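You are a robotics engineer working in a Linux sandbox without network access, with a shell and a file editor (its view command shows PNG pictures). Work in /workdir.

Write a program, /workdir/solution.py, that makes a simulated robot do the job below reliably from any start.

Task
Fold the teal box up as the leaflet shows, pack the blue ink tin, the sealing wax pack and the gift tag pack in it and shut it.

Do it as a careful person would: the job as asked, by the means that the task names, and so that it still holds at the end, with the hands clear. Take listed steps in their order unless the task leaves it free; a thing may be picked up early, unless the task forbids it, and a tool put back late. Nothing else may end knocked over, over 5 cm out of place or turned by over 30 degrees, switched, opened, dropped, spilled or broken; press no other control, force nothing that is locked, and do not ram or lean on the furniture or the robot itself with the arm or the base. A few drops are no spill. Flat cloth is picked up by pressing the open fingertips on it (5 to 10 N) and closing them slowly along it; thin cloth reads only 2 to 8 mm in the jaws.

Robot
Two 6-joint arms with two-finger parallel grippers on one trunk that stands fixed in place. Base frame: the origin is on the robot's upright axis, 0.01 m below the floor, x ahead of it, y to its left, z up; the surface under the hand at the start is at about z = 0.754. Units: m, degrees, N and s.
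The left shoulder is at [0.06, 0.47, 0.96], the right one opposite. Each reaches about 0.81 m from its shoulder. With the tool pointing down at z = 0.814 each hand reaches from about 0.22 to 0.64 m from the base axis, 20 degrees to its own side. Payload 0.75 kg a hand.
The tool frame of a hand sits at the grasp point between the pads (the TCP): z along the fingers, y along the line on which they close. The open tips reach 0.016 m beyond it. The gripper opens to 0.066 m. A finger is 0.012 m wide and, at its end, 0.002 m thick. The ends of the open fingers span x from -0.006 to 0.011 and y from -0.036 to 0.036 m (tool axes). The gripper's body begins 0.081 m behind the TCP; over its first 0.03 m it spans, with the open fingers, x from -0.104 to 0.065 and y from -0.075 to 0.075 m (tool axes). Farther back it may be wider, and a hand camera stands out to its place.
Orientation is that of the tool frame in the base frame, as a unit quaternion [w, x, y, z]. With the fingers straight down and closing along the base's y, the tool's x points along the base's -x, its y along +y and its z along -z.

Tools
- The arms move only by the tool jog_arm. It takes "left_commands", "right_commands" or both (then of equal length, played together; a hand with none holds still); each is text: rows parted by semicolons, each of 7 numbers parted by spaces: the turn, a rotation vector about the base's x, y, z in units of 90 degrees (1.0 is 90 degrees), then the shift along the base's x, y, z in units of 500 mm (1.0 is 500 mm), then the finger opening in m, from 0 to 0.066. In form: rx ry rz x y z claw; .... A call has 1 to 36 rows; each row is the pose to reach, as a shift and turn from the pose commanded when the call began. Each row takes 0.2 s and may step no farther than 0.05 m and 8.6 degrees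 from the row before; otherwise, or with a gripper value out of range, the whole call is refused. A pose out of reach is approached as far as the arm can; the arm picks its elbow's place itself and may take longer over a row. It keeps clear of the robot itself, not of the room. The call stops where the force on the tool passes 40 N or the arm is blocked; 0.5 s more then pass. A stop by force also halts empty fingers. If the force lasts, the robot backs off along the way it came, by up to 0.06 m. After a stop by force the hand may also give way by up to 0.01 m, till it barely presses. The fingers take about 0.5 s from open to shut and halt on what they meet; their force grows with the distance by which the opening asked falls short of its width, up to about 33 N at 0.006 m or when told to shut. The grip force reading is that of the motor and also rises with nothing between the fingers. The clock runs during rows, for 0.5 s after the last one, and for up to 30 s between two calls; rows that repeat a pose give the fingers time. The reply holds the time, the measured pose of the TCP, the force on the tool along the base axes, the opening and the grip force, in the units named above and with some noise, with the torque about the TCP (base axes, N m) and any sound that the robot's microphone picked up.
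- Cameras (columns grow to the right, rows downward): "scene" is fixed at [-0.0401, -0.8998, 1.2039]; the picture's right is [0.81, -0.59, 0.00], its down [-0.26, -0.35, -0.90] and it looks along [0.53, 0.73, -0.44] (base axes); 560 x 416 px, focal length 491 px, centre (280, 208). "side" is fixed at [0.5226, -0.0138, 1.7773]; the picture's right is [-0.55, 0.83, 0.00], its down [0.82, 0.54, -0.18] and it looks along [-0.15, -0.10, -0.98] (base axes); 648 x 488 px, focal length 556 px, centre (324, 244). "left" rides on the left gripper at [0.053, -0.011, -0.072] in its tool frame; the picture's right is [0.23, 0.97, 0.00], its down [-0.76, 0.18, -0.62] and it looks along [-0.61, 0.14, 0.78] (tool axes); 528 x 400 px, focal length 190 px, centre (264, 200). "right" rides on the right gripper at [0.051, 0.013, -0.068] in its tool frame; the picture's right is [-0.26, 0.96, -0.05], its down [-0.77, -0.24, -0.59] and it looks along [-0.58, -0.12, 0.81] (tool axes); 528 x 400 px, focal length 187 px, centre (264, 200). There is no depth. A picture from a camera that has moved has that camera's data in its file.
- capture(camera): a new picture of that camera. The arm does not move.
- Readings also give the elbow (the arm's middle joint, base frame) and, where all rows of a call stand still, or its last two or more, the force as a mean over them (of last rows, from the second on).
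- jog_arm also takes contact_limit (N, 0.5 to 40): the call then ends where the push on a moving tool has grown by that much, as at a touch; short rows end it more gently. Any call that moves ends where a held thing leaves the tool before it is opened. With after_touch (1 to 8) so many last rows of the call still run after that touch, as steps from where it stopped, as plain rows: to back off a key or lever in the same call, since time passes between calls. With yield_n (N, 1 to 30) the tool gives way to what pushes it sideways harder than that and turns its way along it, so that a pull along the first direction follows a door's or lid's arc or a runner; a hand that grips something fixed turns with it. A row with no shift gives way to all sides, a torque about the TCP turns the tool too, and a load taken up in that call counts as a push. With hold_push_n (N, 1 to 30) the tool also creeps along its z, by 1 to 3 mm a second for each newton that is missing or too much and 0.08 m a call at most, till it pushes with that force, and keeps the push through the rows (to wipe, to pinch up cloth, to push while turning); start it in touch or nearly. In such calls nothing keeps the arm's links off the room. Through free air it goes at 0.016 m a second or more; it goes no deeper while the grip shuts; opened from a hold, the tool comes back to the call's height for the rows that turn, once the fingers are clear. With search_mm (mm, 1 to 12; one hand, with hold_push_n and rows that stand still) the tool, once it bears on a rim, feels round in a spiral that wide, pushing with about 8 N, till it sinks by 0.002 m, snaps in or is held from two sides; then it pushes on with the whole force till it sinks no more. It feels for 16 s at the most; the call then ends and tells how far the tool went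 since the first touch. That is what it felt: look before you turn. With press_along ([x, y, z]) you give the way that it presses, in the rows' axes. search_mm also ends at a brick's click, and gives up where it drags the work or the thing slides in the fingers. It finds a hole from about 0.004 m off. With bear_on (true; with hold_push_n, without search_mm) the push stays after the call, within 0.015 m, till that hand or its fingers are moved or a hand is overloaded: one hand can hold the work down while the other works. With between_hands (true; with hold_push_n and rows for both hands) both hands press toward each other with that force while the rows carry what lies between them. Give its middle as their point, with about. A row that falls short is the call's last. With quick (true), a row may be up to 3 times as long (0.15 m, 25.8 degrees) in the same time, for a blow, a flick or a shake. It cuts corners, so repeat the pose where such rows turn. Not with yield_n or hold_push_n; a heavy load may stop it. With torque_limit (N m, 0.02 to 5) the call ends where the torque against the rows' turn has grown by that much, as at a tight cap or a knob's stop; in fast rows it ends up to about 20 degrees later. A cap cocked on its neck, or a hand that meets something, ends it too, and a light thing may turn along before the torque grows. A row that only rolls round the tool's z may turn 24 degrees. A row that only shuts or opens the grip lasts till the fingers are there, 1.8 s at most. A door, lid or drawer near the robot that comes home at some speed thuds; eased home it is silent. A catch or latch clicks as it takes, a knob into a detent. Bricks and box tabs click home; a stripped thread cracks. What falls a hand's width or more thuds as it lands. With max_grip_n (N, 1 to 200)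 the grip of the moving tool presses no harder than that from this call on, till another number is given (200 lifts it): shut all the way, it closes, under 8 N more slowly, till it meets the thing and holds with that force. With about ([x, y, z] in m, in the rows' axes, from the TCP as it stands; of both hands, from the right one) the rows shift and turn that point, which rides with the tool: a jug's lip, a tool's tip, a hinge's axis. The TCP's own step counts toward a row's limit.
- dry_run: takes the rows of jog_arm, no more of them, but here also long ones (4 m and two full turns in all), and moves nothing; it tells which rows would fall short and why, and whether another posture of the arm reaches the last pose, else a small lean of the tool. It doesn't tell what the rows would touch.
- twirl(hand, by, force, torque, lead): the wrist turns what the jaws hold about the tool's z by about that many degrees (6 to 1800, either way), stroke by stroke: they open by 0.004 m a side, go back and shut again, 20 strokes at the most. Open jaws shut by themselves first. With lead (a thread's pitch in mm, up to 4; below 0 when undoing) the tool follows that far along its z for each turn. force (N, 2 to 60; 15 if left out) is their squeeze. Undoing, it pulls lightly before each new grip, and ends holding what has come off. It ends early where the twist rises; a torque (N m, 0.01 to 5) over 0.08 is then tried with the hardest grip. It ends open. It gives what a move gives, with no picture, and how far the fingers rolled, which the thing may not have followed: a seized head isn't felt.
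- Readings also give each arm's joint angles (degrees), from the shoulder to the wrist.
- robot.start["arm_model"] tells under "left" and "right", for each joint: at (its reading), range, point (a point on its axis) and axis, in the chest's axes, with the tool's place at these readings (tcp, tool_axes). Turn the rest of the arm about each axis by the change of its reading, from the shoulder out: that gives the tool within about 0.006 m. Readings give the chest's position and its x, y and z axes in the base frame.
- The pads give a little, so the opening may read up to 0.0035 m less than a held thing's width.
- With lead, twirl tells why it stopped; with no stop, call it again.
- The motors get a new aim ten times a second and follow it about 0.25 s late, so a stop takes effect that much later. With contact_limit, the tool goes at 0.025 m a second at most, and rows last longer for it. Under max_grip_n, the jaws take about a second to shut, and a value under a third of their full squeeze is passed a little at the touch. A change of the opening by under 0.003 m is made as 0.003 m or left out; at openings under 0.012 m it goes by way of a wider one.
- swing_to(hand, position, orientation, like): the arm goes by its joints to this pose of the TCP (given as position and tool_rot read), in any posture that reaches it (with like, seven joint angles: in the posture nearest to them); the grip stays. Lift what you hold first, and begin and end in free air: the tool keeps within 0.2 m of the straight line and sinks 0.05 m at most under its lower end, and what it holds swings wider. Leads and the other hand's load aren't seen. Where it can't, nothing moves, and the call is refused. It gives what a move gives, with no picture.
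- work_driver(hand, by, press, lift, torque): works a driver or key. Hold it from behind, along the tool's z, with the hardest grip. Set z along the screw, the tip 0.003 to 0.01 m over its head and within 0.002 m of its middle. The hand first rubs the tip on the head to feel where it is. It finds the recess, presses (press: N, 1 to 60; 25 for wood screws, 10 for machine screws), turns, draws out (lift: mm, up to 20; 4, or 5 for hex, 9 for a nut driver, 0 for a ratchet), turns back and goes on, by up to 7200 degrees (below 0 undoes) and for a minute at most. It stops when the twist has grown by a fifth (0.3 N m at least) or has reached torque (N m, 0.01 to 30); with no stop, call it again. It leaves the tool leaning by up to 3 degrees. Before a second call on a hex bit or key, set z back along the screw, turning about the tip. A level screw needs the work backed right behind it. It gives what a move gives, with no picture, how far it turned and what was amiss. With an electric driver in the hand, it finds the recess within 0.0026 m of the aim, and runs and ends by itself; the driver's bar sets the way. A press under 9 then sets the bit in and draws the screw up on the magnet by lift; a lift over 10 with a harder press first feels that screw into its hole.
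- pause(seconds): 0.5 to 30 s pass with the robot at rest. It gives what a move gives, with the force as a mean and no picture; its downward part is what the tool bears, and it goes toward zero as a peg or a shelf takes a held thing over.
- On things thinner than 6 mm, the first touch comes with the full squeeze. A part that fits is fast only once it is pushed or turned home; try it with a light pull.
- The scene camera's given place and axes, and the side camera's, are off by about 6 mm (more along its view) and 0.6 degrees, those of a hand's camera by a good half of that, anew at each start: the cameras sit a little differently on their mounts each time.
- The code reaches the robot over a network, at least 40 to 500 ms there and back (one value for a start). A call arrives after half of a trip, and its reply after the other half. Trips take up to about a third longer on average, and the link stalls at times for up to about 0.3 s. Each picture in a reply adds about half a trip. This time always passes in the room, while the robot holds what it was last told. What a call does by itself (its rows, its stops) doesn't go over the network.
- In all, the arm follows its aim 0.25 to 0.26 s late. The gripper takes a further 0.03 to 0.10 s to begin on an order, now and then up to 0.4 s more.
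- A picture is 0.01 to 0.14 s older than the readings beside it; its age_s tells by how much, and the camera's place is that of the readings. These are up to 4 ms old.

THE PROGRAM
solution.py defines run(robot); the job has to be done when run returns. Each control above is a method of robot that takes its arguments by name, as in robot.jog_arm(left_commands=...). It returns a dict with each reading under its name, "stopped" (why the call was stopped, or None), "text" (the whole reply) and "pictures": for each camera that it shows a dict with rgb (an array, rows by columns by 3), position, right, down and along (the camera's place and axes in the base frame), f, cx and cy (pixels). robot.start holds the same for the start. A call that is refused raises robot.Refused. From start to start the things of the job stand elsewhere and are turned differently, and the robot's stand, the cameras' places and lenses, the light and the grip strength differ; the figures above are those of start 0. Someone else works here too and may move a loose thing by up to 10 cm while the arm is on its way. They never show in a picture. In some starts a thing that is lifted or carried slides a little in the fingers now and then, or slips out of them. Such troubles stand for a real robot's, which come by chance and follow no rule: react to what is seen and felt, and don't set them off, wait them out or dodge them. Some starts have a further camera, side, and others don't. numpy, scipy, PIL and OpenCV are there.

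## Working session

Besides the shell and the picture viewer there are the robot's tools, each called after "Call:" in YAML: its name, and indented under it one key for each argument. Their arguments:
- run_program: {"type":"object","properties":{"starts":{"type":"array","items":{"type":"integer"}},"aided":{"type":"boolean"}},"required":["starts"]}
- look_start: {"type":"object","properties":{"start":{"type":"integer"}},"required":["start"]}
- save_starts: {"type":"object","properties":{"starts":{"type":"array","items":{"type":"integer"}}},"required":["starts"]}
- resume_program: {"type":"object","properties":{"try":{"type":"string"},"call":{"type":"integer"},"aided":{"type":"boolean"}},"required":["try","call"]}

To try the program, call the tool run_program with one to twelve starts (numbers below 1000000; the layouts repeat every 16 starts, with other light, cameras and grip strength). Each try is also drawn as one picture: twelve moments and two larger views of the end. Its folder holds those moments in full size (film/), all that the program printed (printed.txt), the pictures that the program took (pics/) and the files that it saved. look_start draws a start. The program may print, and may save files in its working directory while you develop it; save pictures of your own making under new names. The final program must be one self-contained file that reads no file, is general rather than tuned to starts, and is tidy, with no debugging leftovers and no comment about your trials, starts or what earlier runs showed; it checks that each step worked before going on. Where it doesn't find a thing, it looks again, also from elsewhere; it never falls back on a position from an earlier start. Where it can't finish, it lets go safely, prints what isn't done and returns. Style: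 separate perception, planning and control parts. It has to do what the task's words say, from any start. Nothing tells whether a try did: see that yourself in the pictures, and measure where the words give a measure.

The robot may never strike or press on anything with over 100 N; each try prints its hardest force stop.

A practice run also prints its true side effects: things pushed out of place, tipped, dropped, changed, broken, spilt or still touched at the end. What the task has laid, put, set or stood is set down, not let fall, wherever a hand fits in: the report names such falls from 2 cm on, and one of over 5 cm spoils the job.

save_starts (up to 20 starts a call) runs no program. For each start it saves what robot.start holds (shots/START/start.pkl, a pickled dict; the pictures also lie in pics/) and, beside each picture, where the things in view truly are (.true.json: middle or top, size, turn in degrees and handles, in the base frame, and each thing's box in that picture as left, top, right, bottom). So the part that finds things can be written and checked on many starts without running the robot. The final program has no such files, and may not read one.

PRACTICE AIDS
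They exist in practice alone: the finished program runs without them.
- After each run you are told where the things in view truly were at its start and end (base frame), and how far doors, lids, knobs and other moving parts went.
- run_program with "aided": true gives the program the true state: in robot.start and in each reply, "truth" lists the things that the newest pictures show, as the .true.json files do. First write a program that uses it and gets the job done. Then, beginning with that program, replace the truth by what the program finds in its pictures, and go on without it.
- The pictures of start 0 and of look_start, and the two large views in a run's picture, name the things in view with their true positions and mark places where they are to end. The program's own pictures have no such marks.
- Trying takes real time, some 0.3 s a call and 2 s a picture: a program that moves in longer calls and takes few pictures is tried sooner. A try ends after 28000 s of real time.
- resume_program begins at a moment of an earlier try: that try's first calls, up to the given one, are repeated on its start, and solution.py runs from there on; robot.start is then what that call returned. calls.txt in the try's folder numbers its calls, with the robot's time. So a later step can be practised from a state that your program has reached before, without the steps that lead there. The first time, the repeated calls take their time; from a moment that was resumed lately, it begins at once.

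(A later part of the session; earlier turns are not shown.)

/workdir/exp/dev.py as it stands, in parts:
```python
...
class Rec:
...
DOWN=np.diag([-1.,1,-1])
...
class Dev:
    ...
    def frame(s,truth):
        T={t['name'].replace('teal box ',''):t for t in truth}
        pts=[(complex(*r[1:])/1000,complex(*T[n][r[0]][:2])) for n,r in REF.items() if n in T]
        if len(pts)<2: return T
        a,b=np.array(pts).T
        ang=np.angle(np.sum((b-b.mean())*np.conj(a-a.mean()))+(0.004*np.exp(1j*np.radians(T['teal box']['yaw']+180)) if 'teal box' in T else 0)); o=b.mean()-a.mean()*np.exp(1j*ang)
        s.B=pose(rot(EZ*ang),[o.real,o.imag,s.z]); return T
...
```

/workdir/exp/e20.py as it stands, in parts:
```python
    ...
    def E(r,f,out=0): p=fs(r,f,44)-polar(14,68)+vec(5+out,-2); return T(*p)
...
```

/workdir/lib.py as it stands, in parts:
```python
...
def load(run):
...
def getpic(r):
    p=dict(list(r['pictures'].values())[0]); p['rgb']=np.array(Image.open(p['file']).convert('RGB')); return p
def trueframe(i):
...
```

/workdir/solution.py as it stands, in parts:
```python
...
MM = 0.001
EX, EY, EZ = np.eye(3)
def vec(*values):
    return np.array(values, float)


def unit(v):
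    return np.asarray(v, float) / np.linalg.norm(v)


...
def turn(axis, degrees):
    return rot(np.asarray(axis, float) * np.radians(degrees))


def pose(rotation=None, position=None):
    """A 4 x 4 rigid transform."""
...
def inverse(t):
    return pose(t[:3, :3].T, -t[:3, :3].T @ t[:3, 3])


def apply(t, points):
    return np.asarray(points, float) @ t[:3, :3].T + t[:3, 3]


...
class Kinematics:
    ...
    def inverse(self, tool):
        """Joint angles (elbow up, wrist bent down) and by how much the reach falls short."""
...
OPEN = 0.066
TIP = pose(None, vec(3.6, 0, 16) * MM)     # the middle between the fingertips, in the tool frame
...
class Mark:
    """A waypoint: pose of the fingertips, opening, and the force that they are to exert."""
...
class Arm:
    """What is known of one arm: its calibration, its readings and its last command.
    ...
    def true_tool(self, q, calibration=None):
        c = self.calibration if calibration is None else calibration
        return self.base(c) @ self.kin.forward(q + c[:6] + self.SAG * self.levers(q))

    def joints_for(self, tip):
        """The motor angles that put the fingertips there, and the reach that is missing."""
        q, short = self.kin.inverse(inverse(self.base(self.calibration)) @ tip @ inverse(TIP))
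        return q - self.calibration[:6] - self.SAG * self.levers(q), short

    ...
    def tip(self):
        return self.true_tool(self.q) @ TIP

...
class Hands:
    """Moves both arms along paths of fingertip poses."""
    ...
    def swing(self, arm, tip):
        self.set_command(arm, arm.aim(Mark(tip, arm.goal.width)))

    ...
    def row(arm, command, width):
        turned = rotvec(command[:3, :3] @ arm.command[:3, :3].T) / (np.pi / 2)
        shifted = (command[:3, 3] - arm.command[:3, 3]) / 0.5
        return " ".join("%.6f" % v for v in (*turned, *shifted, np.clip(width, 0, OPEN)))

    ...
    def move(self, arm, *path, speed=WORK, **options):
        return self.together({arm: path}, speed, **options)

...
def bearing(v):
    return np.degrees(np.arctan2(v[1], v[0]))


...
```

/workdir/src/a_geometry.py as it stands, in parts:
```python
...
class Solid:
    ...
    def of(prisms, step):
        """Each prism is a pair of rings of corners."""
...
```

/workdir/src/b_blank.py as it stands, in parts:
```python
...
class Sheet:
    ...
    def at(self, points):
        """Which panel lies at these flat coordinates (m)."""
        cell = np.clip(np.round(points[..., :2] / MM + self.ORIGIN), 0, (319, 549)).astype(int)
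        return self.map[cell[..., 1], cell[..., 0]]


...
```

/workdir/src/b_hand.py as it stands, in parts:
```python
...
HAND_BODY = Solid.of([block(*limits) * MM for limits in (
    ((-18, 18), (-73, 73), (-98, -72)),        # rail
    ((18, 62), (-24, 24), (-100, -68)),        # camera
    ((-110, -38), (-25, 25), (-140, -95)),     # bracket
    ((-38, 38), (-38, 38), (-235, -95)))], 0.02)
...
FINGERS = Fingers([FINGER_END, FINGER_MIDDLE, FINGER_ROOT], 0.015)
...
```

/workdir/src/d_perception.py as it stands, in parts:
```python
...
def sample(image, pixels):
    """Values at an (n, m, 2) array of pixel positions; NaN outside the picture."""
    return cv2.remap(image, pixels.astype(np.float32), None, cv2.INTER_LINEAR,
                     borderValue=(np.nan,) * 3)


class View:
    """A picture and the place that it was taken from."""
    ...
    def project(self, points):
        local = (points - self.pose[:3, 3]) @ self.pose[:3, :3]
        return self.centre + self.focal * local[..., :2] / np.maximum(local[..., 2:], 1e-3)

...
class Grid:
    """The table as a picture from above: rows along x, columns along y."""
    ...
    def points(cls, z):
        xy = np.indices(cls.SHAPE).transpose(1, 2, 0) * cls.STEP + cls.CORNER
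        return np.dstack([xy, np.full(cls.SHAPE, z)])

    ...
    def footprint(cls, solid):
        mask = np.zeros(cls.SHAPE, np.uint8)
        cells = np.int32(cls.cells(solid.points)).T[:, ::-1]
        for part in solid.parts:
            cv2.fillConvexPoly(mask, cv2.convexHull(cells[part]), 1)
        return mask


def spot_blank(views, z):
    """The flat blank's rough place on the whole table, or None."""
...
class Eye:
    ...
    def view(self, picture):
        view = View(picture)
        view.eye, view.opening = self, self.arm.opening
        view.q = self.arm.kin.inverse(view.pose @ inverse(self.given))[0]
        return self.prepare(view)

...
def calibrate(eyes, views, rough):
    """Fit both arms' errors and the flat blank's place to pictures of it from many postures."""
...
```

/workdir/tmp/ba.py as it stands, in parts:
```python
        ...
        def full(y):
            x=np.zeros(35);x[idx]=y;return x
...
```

```bash
cd /workdir && cat > exp/e21.py <<'E'
def stance(arm, point, roll, lean=0.0, sideways=0.0):
    s=np.sign(arm.kin.shoulder[1])
    out=turn(EZ,bearing(point-arm.kin.shoulder))
    return out@turn(EY,-lean)@turn(EX,s*sideways)@turn(EZ,s*roll)@DOWN
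def gaze(axes,target,height):
    ray=axes@vec(-0.25,0,1); cam=target+ray*height/ray[2]
    return pose(axes,cam)@pose(None,vec(-.052,0,.07))@TIP
def go(H,arm,tip,w=OPEN):
    q0=arm.joints_for(arm.goal.tip)[0]; q1=arm.joints_for(tip)[0]
    return H.move(arm,*[Mark(arm.true_tool(q)@TIP,w) for q in np.linspace(q0,q1,int(abs(q1-q0).max()/.35)+3)[1:]],speed=H.FAST)
SURVEY={'right':[(0,0,50,0,0,300),(110,-80,50,15,-15,300),(70,-400,10,10,0,320),(0,-200,-50,0,0,200),(60,-240,-140,0,0,180),(80,40,-80,0,15,180),(-50,60,0,-15,0,180),(0,-20,140,35,0,200),(-50,-230,120,0,10,180),(70,-110,80,25,-25,190)],
'left':[(0,100,70,15,0,300),(120,230,50,15,-15,300),(40,380,30,5,0,340),(0,150,-25,0,0,240),(0,110,-25,35,0,180),(-50,130,-110,10,0,190),(40,90,-110,35,10,190),(0,140,150,15,0,200),(-40,150,65,0,15,180),(50,80,65,35,-15,180)]}
def run(robot):
    robot=Rec(robot); H=Hands(robot); st=robot.start
    rough=spot_blank([View(st['pictures'][c]) for c in ('scene','left','right')],0.745)
    for a in H.arms: H.swing(a,a.tip)
    home={a:pose(DOWN,(.3,.85*a.kin.shoulder[1],.98)) for a in H.arms}
    for a in sorted(H.arms,key=lambda a:-abs(a.tip[1,3])): go(H,a,home[a])
    for a in H.arms:
        for x,y,roll,lean,side,h in SURVEY[a.name]:
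            p=apply(rough.frame,vec(x,y,0)*MM); T=gaze(stance(a,p,roll,lean,side),p,h*MM)
            w=apply(T,vec(0,0,-.216))-a.kin.shoulder; r=np.linalg.norm(w)
            if r>.57: T[:2,3]-=unit(w[:2])*(np.hypot(*w[:2])-np.sqrt(.57**2-w[2]**2))
            T[0,3]=max(T[0,3],.25)
            ok=go(H,a,T); robot.capture(camera=a.name)
            if not ok or r>.57: print(a.name,x,y,ok,round(r,2))
        go(H,a,home[a])
    if rough.frame[0,3]<.31:
        rng=np.random.default_rng(0); a=H.right; D=[]
        for w in (.066,.01):
            go(H,a,pose(turn(EZ,45)@DOWN,(.38,-.15,.85)),w)
            for k in range(150):
                R=turn(EY,rng.uniform(-45,30)*(k%3>0))@turn(EX,rng.uniform(-10,40)*(k%3>1))@turn(EZ,rng.uniform(-95,190))@DOWN; z=rng.uniform(.715,.80 if k%2 else .9); y=rng.uniform(-.35,-.08)
                Ts=[pose(R,(x,y,z))@inverse(TIP) for x in (.38,.12)]
                t=robot.dry_run(right_commands='; '.join(H.row(a,T,w) for T in Ts))['text']; D.append((Ts[1],w,t))
        pickle.dump(D,open('/workdir/tmp/body.pkl','wb'))
E
echo > exp/none.py; cat > mk <<'E'
#!/bin/bash
cd /workdir; cat src/*.py exp/dev.py exp/$1.py > solution.py; python3 -m py_compile solution.py
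E
./mk e21
```

```text
(no output)
```

Call:
run_program:
  starts: [13,7,10,2]
  aided: true

```text
start 13: the program ran to its end; ended at 172 s after 349 calls; force stops 0; side effects: none; picture: runs/049_start13/film.png
truly, at the start (base frame, m): teal box middle [0.271, 0.004, 0.754], turned -173.0 degrees; blue ink tin middle [0.447, 0.282, 0.766], turned -120.0 degrees; teal box inside top [0.272, 0.002, 0.756], turned -173.0 degrees; sealing wax pack middle [0.374, 0.307, 0.767], turned -139.0 degrees; gift tag pack middle [0.291, 0.353, 0.766], turned -3.0 degrees; teal box front wall middle [0.258, 0.111, 0.754], turned to -0.0 degrees (shut 90.0, open 0.0); teal box left side middle [0.391, 0.019, 0.754], turned to 0.0 degrees (shut 90.0, open 0.0); teal box wall top middle [0.254, 0.141, 0.754], turned to -0.0 degrees (shut 90.0, open 0.0); teal box left front ear middle [0.377, 0.126, 0.754], turned to -0.0 degrees (shut 90.0, open 0.0); teal box back wall middle [0.285, -0.104, 0.754], turned to -0.0 degrees (shut 90.0, open 0.0); teal box inner wall middle [0.25, 0.17, 0.754], turned to -0.0 degrees (shut 90.0, open 0.0); teal box right side middle [0.152, -0.012, 0.754], turned to 0.0 degrees (shut 90.0, open 0.0); teal box left back ear middle [0.405, -0.087, 0.754], turned to 0.0 degrees (shut 90.0, open 0.0); dish soap middle [0.537, 0.461, 0.865], turned 168.0 degrees; teal box right back ear middle [0.166, -0.118, 0.754], turned to 0.0 degrees (shut 90.0, open 0.0); picking tray middle [0.364, 0.313, 0.759], turned 62.0 degrees
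truly, at the end (base frame, m): teal box middle [0.271, 0.004, 0.754], turned -173.0 degrees; blue ink tin middle [0.447, 0.282, 0.766], turned -120.0 degrees; teal box inside top [0.272, 0.002, 0.756], turned -173.0 degrees; sealing wax pack middle [0.374, 0.307, 0.767], turned -139.0 degrees; gift tag pack middle [0.291, 0.353, 0.766], turned -3.0 degrees; teal box left lid wing middle [0.408, -0.195, 0.754], turned to 0.0 degrees (shut 90.0, open 0.0); teal box left back ear middle [0.405, -0.087, 0.754], turned to 0.0 degrees (shut 90.0, open 0.0); teal box lid middle [0.299, -0.206, 0.754], turned to 0.0 degrees (shut 90.0, open 0.0); teal box back wall middle [0.285, -0.104, 0.754], turned to -0.0 degrees (shut 90.0, open 0.0); teal box left side middle [0.391, 0.019, 0.754], turned to 0.0 degrees (shut 90.0, open 0.0); teal box lid flap middle [0.311, -0.303, 0.754], turned to 0.0 degrees (shut 90.0, open 0.0); teal box right lid wing middle [0.19, -0.223, 0.754], turned to 0.0 degrees (shut 90.0, open 0.0); box leaflet middle [0.596, -0.026, 0.885], turned -99.0 degrees; teal box right back ear middle [0.166, -0.118, 0.754], turned to 0.0 degrees (shut 90.0, open 0.0); picking tray middle [0.364, 0.313, 0.759], turned 62.0 degrees; dish soap middle [0.537, 0.461, 0.865], turned 168.0 degrees
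truly, parts that move: teal box front wall turns from 90 (shut) to 0 (open) degrees: -0 at the start, -0 to -0 on the way, -0 at the end; teal box left side turns from 90 (shut) to 0 (open) degrees: 0 at the start, 0 to 0 on the way, 0 at the end; teal box wall top turns from 90 (shut) to 0 (open) degrees: -0 at the start, -0 to -0 on the way, -0 at the end; teal box left front ear turns from 90 (shut) to 0 (open) degrees: -0 at the start, -0 to -0 on the way, -0 at the end; teal box back wall turns from 90 (shut) to 0 (open) degrees: -0 at the start, -0 to -0 on the way, -0 at the end; teal box inner wall turns from 90 (shut) to 0 (open) degrees: -0 at the start, -0 to -0 on the way, -0 at the end; teal box right side turns from 90 (shut) to 0 (open) degrees: 0 at the start, 0 to 0 on the way, 0 at the end; teal box left back ear turns from 90 (shut) to 0 (open) degrees: 0 at the start, 0 to 0 on the way, 0 at the end
right 80 40 True 0.61
right -50 60 True 0.64

start 7: the program ran to its end; ended at 85 s after 47 calls; force stops 0; side effects: none; picture: runs/049_start7/film.png
truly, at the start (base frame, m): teal box middle [0.454, -0.204, 0.75], turned 173.0 degrees; blue ink tin middle [0.536, 0.052, 0.762], turned -168.0 degrees; teal box inside top [0.453, -0.205, 0.752], turned 173.0 degrees; sealing wax pack middle [0.526, 0.165, 0.763], turned 176.0 degrees; gift tag pack middle [0.509, 0.238, 0.762], turned -3.0 degrees; teal box right side middle [0.334, -0.189, 0.75], turned to 0.0 degrees (shut 90.0, open 0.0); teal box right front ear middle [0.347, -0.082, 0.75], turned to -0.0 degrees (shut 90.0, open 0.0); picking tray middle [0.518, 0.139, 0.755], turned 6.0 degrees; teal box right back ear middle [0.321, -0.295, 0.75], turned to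 0.0 degrees (shut 90.0, open 0.0); teal box inner wall middle [0.474, -0.037, 0.75], turned to -0.0 degrees (shut 90.0, open 0.0); teal box front wall middle [0.467, -0.096, 0.75], turned to -0.0 degrees (shut 90.0, open 0.0); teal box wall top middle [0.471, -0.066, 0.75], turned to -0.0 degrees (shut 90.0, open 0.0); teal box back wall middle [0.44, -0.311, 0.75], turned to -0.0 degrees (shut 90.0, open 0.0); teal box right lid wing middle [0.318, -0.403, 0.75], turned to 0.0 degrees (shut 90.0, open 0.0); teal box left side middle [0.573, -0.219, 0.75], turned to 0.0 degrees (shut 90.0, open 0.0); teal box left front ear middle [0.587, -0.112, 0.75], turned to -0.0 degrees (shut 90.0, open 0.0)
truly, at the end (base frame, m): teal box middle [0.454, -0.204, 0.75], turned 173.0 degrees; blue ink tin middle [0.536, 0.052, 0.762], turned -168.0 degrees; teal box inside top [0.453, -0.205, 0.752], turned 173.0 degrees; sealing wax pack middle [0.526, 0.165, 0.763], turned 176.0 degrees; gift tag pack middle [0.509, 0.238, 0.762], turned -3.0 degrees; teal box right lid wing middle [0.318, -0.403, 0.75], turned to 0.0 degrees (shut 90.0, open 0.0); teal box right back ear middle [0.321, -0.295, 0.75], turned to 0.0 degrees (shut 90.0, open 0.0); teal box lid middle [0.427, -0.413, 0.75], turned to 0.0 degrees (shut 90.0, open 0.0); teal box lid flap middle [0.415, -0.511, 0.75], turned to 0.0 degrees (shut 90.0, open 0.0); teal box back wall middle [0.44, -0.311, 0.75], turned to -0.0 degrees (shut 90.0, open 0.0); teal box right side middle [0.334, -0.189, 0.75], turned to 0.0 degrees (shut 90.0, open 0.0); teal box left lid wing middle [0.536, -0.43, 0.75], turned to 0.0 degrees (shut 90.0, open 0.0); teal box left back ear middle [0.56, -0.325, 0.75], turned to 0.0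 degrees (shut 90.0, open 0.0); teal box right front ear middle [0.347, -0.082, 0.75], turned to -0.0 degrees (shut 90.0, open 0.0); teal box left side middle [0.573, -0.219, 0.75], turned to 0.0 degrees (shut 90.0, open 0.0); picking tray middle [0.518, 0.139, 0.755], turned 6.0 degrees
truly, parts that move: teal box right side turns from 90 (shut) to 0 (open) degrees: 0 at the start, 0 to 0 on the way, 0 at the end; teal box right front ear turns from 90 (shut) to 0 (open) degrees: -0 at the start, -0 to -0 on the way, -0 at the end; teal box right back ear turns from 90 (shut) to 0 (open) degrees: 0 at the start, 0 to 0 on the way, 0 at the end; teal box inner wall turns from 90 (shut) to 0 (open) degrees: -0 at the start, -0 to -0 on the way, -0 at the end; teal box front wall turns from 90 (shut) to 0 (open) degrees: -0 at the start, -0 to -0 on the way, -0 at the end; teal box wall top turns from 90 (shut) to 0 (open) degrees: -0 at the start, -0 to -0 on the way, -0 at the end; teal box back wall turns from 90 (shut) to 0 (open) degrees: -0 at the start, -0 to -0 on the way, -0 at the end; teal box right lid wing turns from 90 (shut) to 0 (open) degrees: 0 at the start, 0 to 0 on the way, 0 at the end
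left 0 100 True 0.61
left 120 230 True 0.61
left 0 150 True 0.67
left -50 130 True 0.59
left 0 140 True 0.59
left -40 150 True 0.64
right 80 40 True 0.58
right -50 60 True 0.58

start 10: the program ran to its end; ended at 81 s after 47 calls; force stops 0; side effects: none; picture: runs/049_start10/film.png
truly, at the start (base frame, m): teal box middle [0.377, -0.246, 0.746], turned 176.0 degrees; blue ink tin middle [0.42, 0.008, 0.757], turned -63.0 degrees; teal box inside top [0.377, -0.248, 0.748], turned 176.0 degrees; sealing wax pack middle [0.436, 0.101, 0.757], turned -63.0 degrees; gift tag pack middle [0.483, 0.195, 0.758], turned 155.0 degrees; picking tray middle [0.449, 0.101, 0.751], turned -27.0 degrees; teal box back wall middle [0.369, -0.354, 0.746], turned to -0.0 degrees (shut 90.0, open 0.0); teal box left side middle [0.498, -0.255, 0.746], turned to 0.0 degrees (shut 90.0, open 0.0); teal box front wall middle [0.385, -0.138, 0.746], turned to -0.0 degrees (shut 90.0, open 0.0); teal box right side middle [0.257, -0.238, 0.746], turned to 0.0 degrees (shut 90.0, open 0.0); teal box left back ear middle [0.49, -0.362, 0.746], turned to 0.0 degrees (shut 90.0, open 0.0); teal box wall top middle [0.387, -0.109, 0.746], turned to -0.0 degrees (shut 90.0, open 0.0); teal box inner wall middle [0.389, -0.079, 0.746], turned to -0.0 degrees (shut 90.0, open 0.0); teal box left front ear middle [0.505, -0.148, 0.746], turned to -0.0 degrees (shut 90.0, open 0.0); teal box right back ear middle [0.249, -0.345, 0.746], turned to 0.0 degrees (shut 90.0, open 0.0); teal box right front ear middle [0.265, -0.13, 0.746], turned to -0.0 degrees (shut 90.0, open 0.0)
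truly, at the end (base frame, m): teal box middle [0.377, -0.246, 0.746], turned 176.0 degrees; blue ink tin middle [0.42, 0.008, 0.757], turned -63.0 degrees; teal box inside top [0.377, -0.248, 0.748], turned 176.0 degrees; sealing wax pack middle [0.436, 0.101, 0.757], turned -63.0 degrees; gift tag pack middle [0.483, 0.195, 0.758], turned 155.0 degrees; teal box right lid wing middle [0.252, -0.453, 0.746], turned to 0.0 degrees (shut 90.0, open 0.0); teal box back wall middle [0.369, -0.354, 0.746], turned to -0.0 degrees (shut 90.0, open 0.0); teal box right back ear middle [0.249, -0.345, 0.746], turned to 0.0 degrees (shut 90.0, open 0.0); teal box lid middle [0.362, -0.457, 0.746], turned to 0.0 degrees (shut 90.0, open 0.0); teal box lid flap middle [0.355, -0.555, 0.746], turned to 0.0 degrees (shut 90.0, open 0.0); teal box right side middle [0.257, -0.238, 0.746], turned to 0.0 degrees (shut 90.0, open 0.0); teal box left lid wing middle [0.472, -0.468, 0.746], turned to 0.0 degrees (shut 90.0, open 0.0); teal box left back ear middle [0.49, -0.362, 0.746], turned to 0.0 degrees (shut 90.0, open 0.0); teal box left side middle [0.498, -0.255, 0.746], turned to 0.0 degrees (shut 90.0, open 0.0); teal box right front ear middle [0.265, -0.13, 0.746], turned to -0.0 degrees (shut 90.0, open 0.0); teal box front wall middle [0.385, -0.138, 0.746], turned to -0.0 degrees (shut 90.0, open 0.0)
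truly, parts that move: teal box back wall turns from 90 (shut) to 0 (open) degrees: -0 at the start, -0 to -0 on the way, -0 at the end; teal box left side turns from 90 (shut) to 0 (open) degrees: 0 at the start, 0 to 0 on the way, 0 at the end; teal box front wall turns from 90 (shut) to 0 (open) degrees: -0 at the start, -0 to -0 on the way, -0 at the end; teal box right side turns from 90 (shut) to 0 (open) degrees: 0 at the start, 0 to 0 on the way, 0 at the end; teal box left back ear turns from 90 (shut) to 0 (open) degrees: 0 at the start, 0 to 0 on the way, 0 at the end; teal box wall top turns from 90 (shut) to 0 (open) degrees: -0 at the start, -0 to -0 on the way, -0 at the end; teal box inner wall turns from 90 (shut) to 0 (open) degrees: -0 at the start, -0 to -0 on the way, -0 at the end; teal box left front ear turns from 90 (shut) to 0 (open) degrees: -0 at the start, -0 to -0 on the way, -0 at the end
left 0 100 True 0.61
left 120 230 True 0.58
left 0 150 True 0.66
left -50 130 True 0.59
left 0 140 True 0.58
left -40 150 True 0.64

start 2: the program ran to its end; ended at 92 s after 47 calls; force stops 0; side effects: none; picture: runs/049_start2/film.png
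truly, at the start (base frame, m): teal box middle [0.352, -0.146, 0.738], turned -175.0 degrees; blue ink tin middle [0.332, 0.157, 0.75], turned 83.0 degrees; teal box inside top [0.352, -0.147, 0.74], turned -175.0 degrees; sealing wax pack middle [0.401, 0.175, 0.75], turned -64.0 degrees; gift tag pack middle [0.463, 0.219, 0.749], turned 37.0 degrees; picking tray middle [0.402, 0.184, 0.742], turned -70.0 degrees; teal box right side middle [0.232, -0.157, 0.738], turned to 0.0 degrees (shut 90.0, open 0.0); teal box right front ear middle [0.222, -0.049, 0.738], turned to -0.0 degrees (shut 90.0, open 0.0); teal box front wall middle [0.342, -0.038, 0.738], turned to -0.0 degrees (shut 90.0, open 0.0); teal box wall top middle [0.34, -0.008, 0.738], turned to -0.0 degrees (shut 90.0, open 0.0); teal box inner wall middle [0.337, 0.021, 0.738], turned to -0.0 degrees (shut 90.0, open 0.0); teal box right back ear middle [0.242, -0.264, 0.738], turned to 0.0 degrees (shut 90.0, open 0.0); teal box back wall middle [0.362, -0.254, 0.738], turned to -0.0 degrees (shut 90.0, open 0.0); teal box left side middle [0.472, -0.135, 0.738], turned to 0.0 degrees (shut 90.0, open 0.0); teal box left front ear middle [0.462, -0.028, 0.738], turned to -0.0 degrees (shut 90.0, open 0.0); teal box left back ear middle [0.482, -0.242, 0.738], turned to 0.0 degrees (shut 90.0, open 0.0)
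truly, at the end (base frame, m): teal box middle [0.352, -0.146, 0.738], turned -175.0 degrees; blue ink tin middle [0.332, 0.157, 0.75], turned 83.0 degrees; teal box inside top [0.352, -0.147, 0.74], turned -175.0 degrees; sealing wax pack middle [0.401, 0.175, 0.75], turned -64.0 degrees; gift tag pack middle [0.463, 0.219, 0.749], turned 37.0 degrees; teal box right lid wing middle [0.262, -0.369, 0.738], turned to 0.0 degrees (shut 90.0, open 0.0); teal box lid middle [0.371, -0.356, 0.738], turned to 0.0 degrees (shut 90.0, open 0.0); teal box lid flap middle [0.38, -0.454, 0.738], turned to 0.0 degrees (shut 90.0, open 0.0); teal box right back ear middle [0.242, -0.264, 0.738], turned to 0.0 degrees (shut 90.0, open 0.0); teal box back wall middle [0.362, -0.254, 0.738], turned to -0.0 degrees (shut 90.0, open 0.0); teal box left lid wing middle [0.481, -0.35, 0.738], turned to 0.0 degrees (shut 90.0, open 0.0); picking tray middle [0.402, 0.184, 0.742], turned -70.0 degrees; teal box left back ear middle [0.482, -0.242, 0.738], turned to 0.0 degrees (shut 90.0, open 0.0); teal box right side middle [0.232, -0.157, 0.738], turned to 0.0 degrees (shut 90.0, open 0.0); box leaflet middle [0.64, -0.241, 0.869], turned -102.0 degrees; teal box left side middle [0.472, -0.135, 0.738], turned to 0.0 degrees (shut 90.0, open 0.0)
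truly, parts that move: teal box right side turns from 90 (shut) to 0 (open) degrees: 0 at the start, 0 to 0 on the way, 0 at the end; teal box right front ear turns from 90 (shut) to 0 (open) degrees: -0 at the start, -0 to -0 on the way, -0 at the end; teal box front wall turns from 90 (shut) to 0 (open) degrees: -0 at the start, -0 to -0 on the way, -0 at the end; teal box wall top turns from 90 (shut) to 0 (open) degrees: -0 at the start, -0 to -0 on the way, -0 at the end; teal box inner wall turns from 90 (shut) to 0 (open) degrees: -0 at the start, -0 to -0 on the way, -0 at the end; teal box right back ear turns from 90 (shut) to 0 (open) degrees: 0 at the start, 0 to 0 on the way, 0 at the end; teal box back wall turns from 90 (shut) to 0 (open) degrees: -0 at the start, -0 to -0 on the way, -0 at the end; teal box left side turns from 90 (shut) to 0 (open) degrees: 0 at the start, 0 to 0 on the way, 0 at the end
```

```bash
cd /workdir && cat >> lib.py <<'E'
def survey(run):
    i=int(run.split('start')[1]); L=load(run); st=pickle.load(open(f'/workdir/shots/{i}/start.pkl','rb'))
    eyes=[Eye(Arm(h,st),st['pictures'][h]) for h in ('left','right')]
    views=[e.view(getpic(l[3])) for e in eyes for l in [l for l in L if l[1]=='capture' and l[2]['camera']==e.arm.name][:10]]
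    rough=spot_blank([View(st['pictures'][c]) for c in ('scene','left','right')],0.745)
    box,met=calibrate(eyes,views,rough); return eyes,views,box,met
E
cat > tmp/t4.py <<'E'
from lib import *
ims=[]
for i in (13,7,10,2):
    eyes,views,box,met=survey(f'049_start{i}'); E=inverse(trueframe(i)[0])@box.frame
    print(i,E[:3,3]*1000,bearing(E[:,0]),met,[np.degrees(e.arm.calibration[:6]) for e in eyes])
    M=np.array([Grid.of(v,v.rgb,box.frame[2,3]) for v in views]); im=np.nan_to_num(np.nanmedian(M,0)).clip(0,255).astype('u1')[::-1,::-1]
    ims.append(cv2.resize(im,None,fx=2,fy=2))
    if i==10:
        S=[cv2.resize(v.rgb.clip(0,255).astype('u1'),(214,162),interpolation=cv2.INTER_AREA) for v in views]; S.append(S[0]*0); S=np.vstack([np.hstack(S[k:k+7]) for k in (0,7,14)]); S=np.pad(S,((0,0),(0,2),(0,0)))
Image.fromarray(np.vstack([np.hstack(ims[:2]),np.hstack(ims[2:]),S])).save('tmp/m.png')
E
./py tmp/t4.py 2>&1 | grep -v -i "warn\|nanmedian"; cat > tmp/body.py <<'E'
from lib import *
D=pickle.load(open('tmp/body.pkl','rb')); S=[]
for T,w,t in D:
    m=re.search(r"short: row 2 \(row 2: the arm would meet the robot's body; short by ([\d.]+) m and 0.0",t)
    if m: S.append((pose(None,EX*float(m.group(1)))@T,w))
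print(len(S),len(D)); pickle.dump(S,open('tmp/body2.pkl','wb'))
im=np.full((500,500,3),255,'u1')
for T,w in S:
    for P,c in ((FINGERS.at(w).points,(255,0,0)),)+tuple((HAND_BODY.points[p],c) for p,c in zip(HAND_BODY.parts,((0,160,0),(0,0,255),(200,200,0),(0,0,0)))):
        P=apply(T,P); u=np.int32(P[:,0]*2000); v=np.int32((.97-P[:,2])*2000); k=(u>=0)&(u<500)&(v>=0)&(v<500); im[v[k],u[k]]=c
im[:,::100]=128; im[40::100]=128
Image.fromarray(im).save('tmp/b.png')
E
./py tmp/body.py
```

```text
13 [-0.64 -1.09 -1.78] -0.4868078949202289 [0.7  0.96 0.89 0.7  0.55 0.55 0.64 0.44 0.58 0.85 0.92 0.94 0.92 0.62 0.76 0.61 0.69 0.41 0.74 0.96] [array([-0.57,  0.62, -0.25,  0.76, -1.19, -0.03]), array([-0.91,  0.07,  0.04,  1.32,  1.45,  0.72])]
7 [-0.95  2.95 -1.16] 0.31312701795495335 [0.8  0.91 0.74 0.72 0.66 0.75 0.79 0.79 0.4  0.77 0.92 0.86 0.94 0.77 0.66 0.76 0.72 0.78 0.92 0.87] [array([ 0.29,  0.42, -0.83,  0.1 ,  1.64,  0.98]), array([ 0.3 ,  0.28, -0.35,  0.17, -0.23,  2.87])]
10 [-3.24  0.09 -1.18] -0.13469076529269833 [0.85 0.93 0.79 0.68 0.73 0.8  0.76 0.76 0.64 0.77 0.89 0.89 0.92 0.76 0.55 0.7  0.74 0.89 0.86 0.87] [array([-0.69,  0.4 , -0.4 ,  1.5 , -0.05, -2.16]), array([ 0.07,  0.88, -0.15, -0.28,  1.04, -0.42])]
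2 [-2.58 -3.1  -0.34] -0.3986002067661093 [0.88 0.95 0.87 0.85 0.77 0.87 0.77 0.76 0.7  0.76 0.91 0.88 0.95 0.76 0.79 0.71 0.77 0.86 0.87 0.82] [array([ 0.76,  0.47, -0.04, -3.52, -1.03,  0.77]), array([ 0.1 ,  0.59,  0.05, -1.41,  0.74, -3.09])]
235 300
```

View /workdir/tmp/m.png

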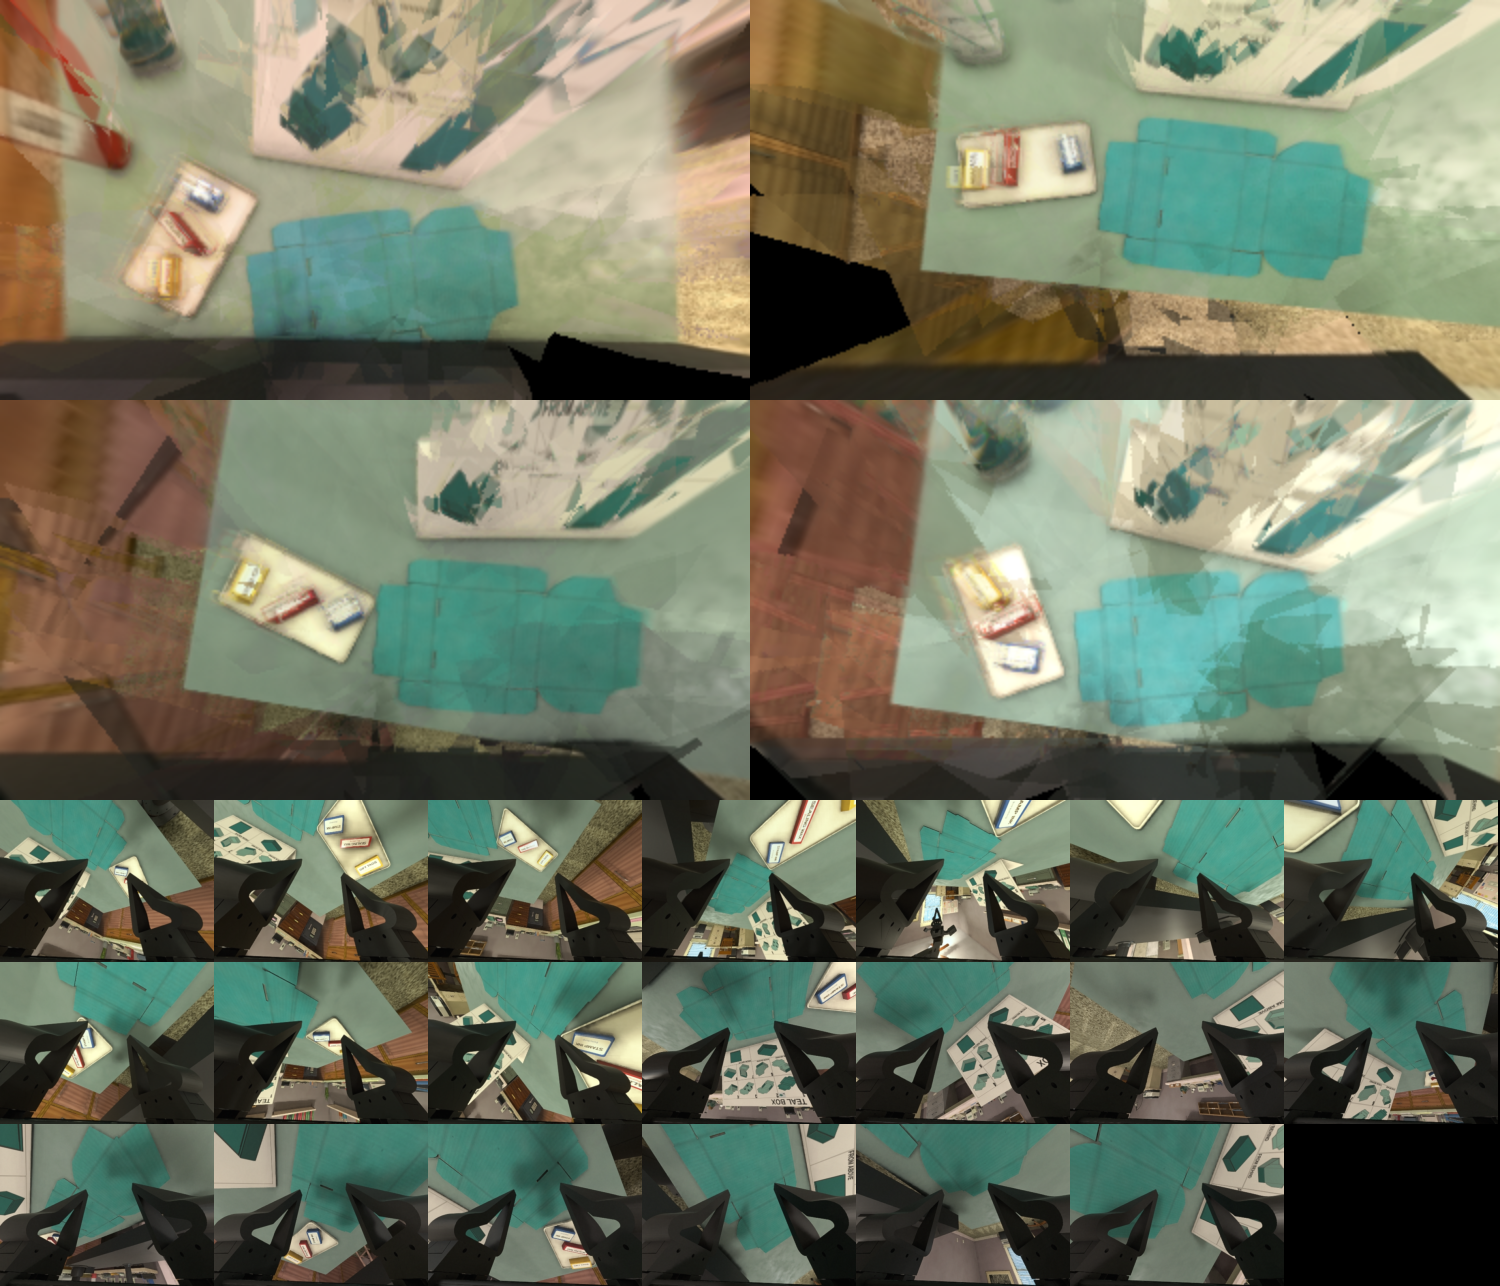

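View /workdir/tmp/b.png

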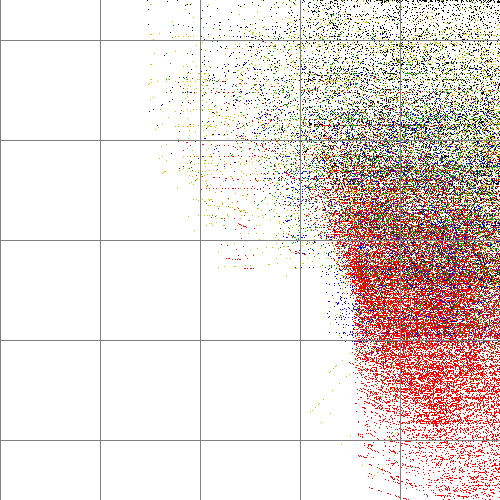

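```bash
cd /workdir
cat > tmp/body.py <<'E'
from lib import *
from scipy.optimize import minimize
S=pickle.load(open('tmp/body2.pkl','rb'))
def pts(T,w): return [apply(T,FINGERS.at(w).points)]+[apply(T,HAND_BODY.points[p]) for p in HAND_BODY.parts]
PP=[pts(*s) for s in S]
def dist(x): return np.array([[np.hypot(np.maximum(P[:,0]-x[0],0),np.maximum(P[:,2]-x[1],0)+np.maximum(x[3]-P[:,2],0)).min()-x[2] for P in p] for p in PP])
f=lambda x:np.abs(dist(x)[:,[0,1,2,4]].min(1)).mean()
r=minimize(f,[.15,.81,.025,.77],method='Nelder-Mead'); print(r.x*1000,r.fun*1000); D=dist(r.x)*1000
w=np.array([s[1] for s in S])
for k in range(5):
    for ww in (.066,.01):
        m=(D.argmin(1)==k)&(w==ww)
        if m.any(): print(k,ww,m.sum(),np.percentile(D[m,k],[0,10,50,90,100]))
for (T,w),d in zip(S,D):
    if abs(T[0,1])>.9 and T[2,2]<-.99 and T[2,3]<.79 and w>.05: print(T[:3,3]*1000,'%.0f'%bearing(T[:,1]),d)
E
./py tmp/body.py; cat > tmp/t5.py <<'E'
from lib import *
ims=[]; out={}
for i in (13,7,10,2):
    eyes,views,box,met=survey(f'049_start{i}'); z=box.frame[2,3]
    foot=Grid.footprint(box); k=np.ones((5,5),'u1'); rim=cv2.dilate(foot,k,iterations=3)>cv2.dilate(foot,k)
    Hs=[]
    for e in eyes:
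        Hh=np.array([Grid.of(v,v.hue,z) for v in views if v.eye is e]); Hs+=list(Hh-np.nanmedian(Hh[:,rim],(0,1)))
    Hs=np.array(Hs); g=Hs[...,1]-Hs[...,0]
    a=np.nan_to_num(np.nanpercentile(g,70,axis=0),nan=-1)
    ims.append(cv2.resize(cv2.applyColorMap(np.clip(a/.1*128+128,0,255).astype('u1'),cv2.COLORMAP_TURBO)[::-1,::-1,::-1],None,fx=1.6,fy=1.6))
Image.fromarray(np.vstack([np.hstack(ims[:2]),np.hstack(ims[2:])])).save('tmp/m.png')
E
./py tmp/t5.py 2>&1 | grep -v -i "warn\|nan"
```

```text
[180.18 835.74   0.   805.7 ] 3.3550844134083326
0 0.066 74 [-0.   -0.   -0.    0.82  3.29]
0 0.01 61 [-0.   -0.   -0.    1.05 25.89]
1 0.066 27 [-0.   -0.   -0.    0.75  1.77]
1 0.01 18 [-0.   -0.   -0.    0.17  9.34]
2 0.066 9 [-0. -0. -0. -0. -0.]
2 0.01 19 [-0.   -0.   -0.   -0.    1.81]
3 0.066 9 [-0.   -0.   -0.    2.06  6.02]
3 0.01 12 [-0. -0. -0. -0. -0.]
4 0.066 2 [-0. -0. -0. -0. -0.]
4 0.01 4 [-0.   -0.    1.25  7.75 10.  ]
[ 254.42 -133.99  734.06] 7 [14.37 -0.   43.19 53.83 32.08]
[ 254.46 -121.62  738.14] 173 [14.16 -0.   42.51 54.38 31.71]
[ 253.07 -141.97  733.98] -160 [11.12 -0.   57.87 13.61 25.99]
[245.31 -78.8  764.51] 159 [ 1.85  0.77 20.24 60.51 28.61]
[ 257.35 -297.05  731.55] -174 [16.7   0.99 53.29 39.49 33.72]
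[ 238.14 -288.28  765.19] 2 [-0.    1.45 31.61 42.23 30.68]
  return fnb._ureduce(a,
```

View /workdir/tmp/m.png

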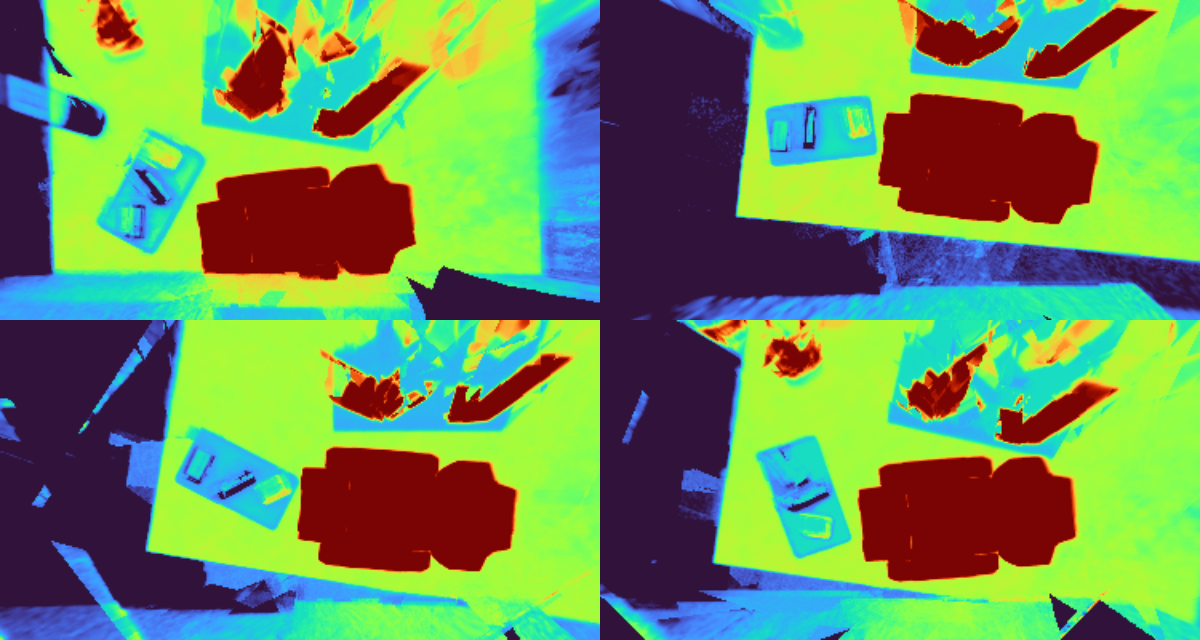

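```bash
cd /workdir
cat > tmp/t6.py <<'E'
from lib import *
N=('blue ink tin','sealing wax pack','gift tag pack')
for s in (0,16,1,17,7,23,13,29,15,1007,3,55555):
    T=trueframe(s)[1]; print(s,[(T[n]['centre'][:2],T[n]['yaw'],[int(v*1000) for v in T[n]['size']]) for n in N if n in T])
rows=[]
for i in (13,7,10,2):
    eyes,views,box,met=survey(f'049_start{i}'); T=trueframe(i)[1]; c=np.array(T['picking tray']['centre']); row=[]
    for v in views[1:3]:
        P=np.stack(np.broadcast_arrays(c[0]+.16-np.arange(320)[:,None]/1000,c[1]+.16-np.arange(320)[None]/1000,box.frame[2,3]+.023),-1)
        im=np.nan_to_num(sample(v.rgb,v.project(P))); row.append(im.clip(0,255).astype('u1'))
        h=np.nan_to_num(sample(v.hue,v.project(P))); row.append(((h-.333)*700+128).clip(0,255).astype('u1'))
    rows.append(np.hstack(row))
Image.fromarray(np.vstack(rows)).save('tmp/m.png')
E
./py tmp/t6.py
```

```text
0 [([0.506, 0.159], 160.0, [71, 49, 19]), ([0.52, 0.08], 17.0, [104, 31, 17]), ([0.545, 0.0], -176.0, [84, 48, 17])]
16 [([0.506, 0.159], 160.0, [71, 49, 19]), ([0.52, 0.08], 17.0, [104, 31, 17]), ([0.545, 0.0], -176.0, [84, 48, 17])]
1 [([0.344, 0.212], 32.0, [72, 49, 18]), ([0.328, 0.29], -6.0, [98, 30, 19]), ([0.337, 0.364], 171.0, [79, 46, 17])]
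17 [([0.344, 0.212], 32.0, [72, 49, 18]), ([0.328, 0.29], -6.0, [98, 30, 19]), ([0.337, 0.364], 171.0, [79, 46, 17])]
7 [([0.536, 0.052], -168.0, [69, 47, 18]), ([0.526, 0.165], 176.0, [97, 29, 19]), ([0.509, 0.238], -3.0, [75, 43, 19])]
23 [([0.536, 0.052], -168.0, [69, 47, 18]), ([0.526, 0.165], 176.0, [97, 29, 19]), ([0.509, 0.238], -3.0, [75, 43, 19])]
13 [([0.447, 0.282], -120.0, [66, 46, 18]), ([0.374, 0.307], -139.0, [92, 28, 19]), ([0.291, 0.353], -3.0, [80, 46, 18])]
29 [([0.447, 0.282], -120.0, [66, 46, 18]), ([0.374, 0.307], -139.0, [92, 28, 19]), ([0.291, 0.353], -3.0, [80, 46, 18])]
15 [([0.455, 0.283], 53.0, [72, 49, 18]), ([0.445, 0.186], -13.0, [93, 28, 17]), ([0.422, 0.103], 16.0, [77, 44, 18])]
1007 [([0.455, 0.283], 53.0, [72, 49, 18]), ([0.445, 0.186], -13.0, [93, 28, 17]), ([0.422, 0.103], 16.0, [77, 44, 18])]
3 [([0.257, 0.215], -42.0, [75, 51, 19]), ([0.343, 0.232], 142.0, [105, 32, 19]), ([0.414, 0.246], -34.0, [80, 46, 17])]
55555 [([0.257, 0.215], -42.0, [75, 51, 19]), ([0.343, 0.232], 142.0, [105, 32, 19]), ([0.414, 0.246], -34.0, [80, 46, 17])]
```

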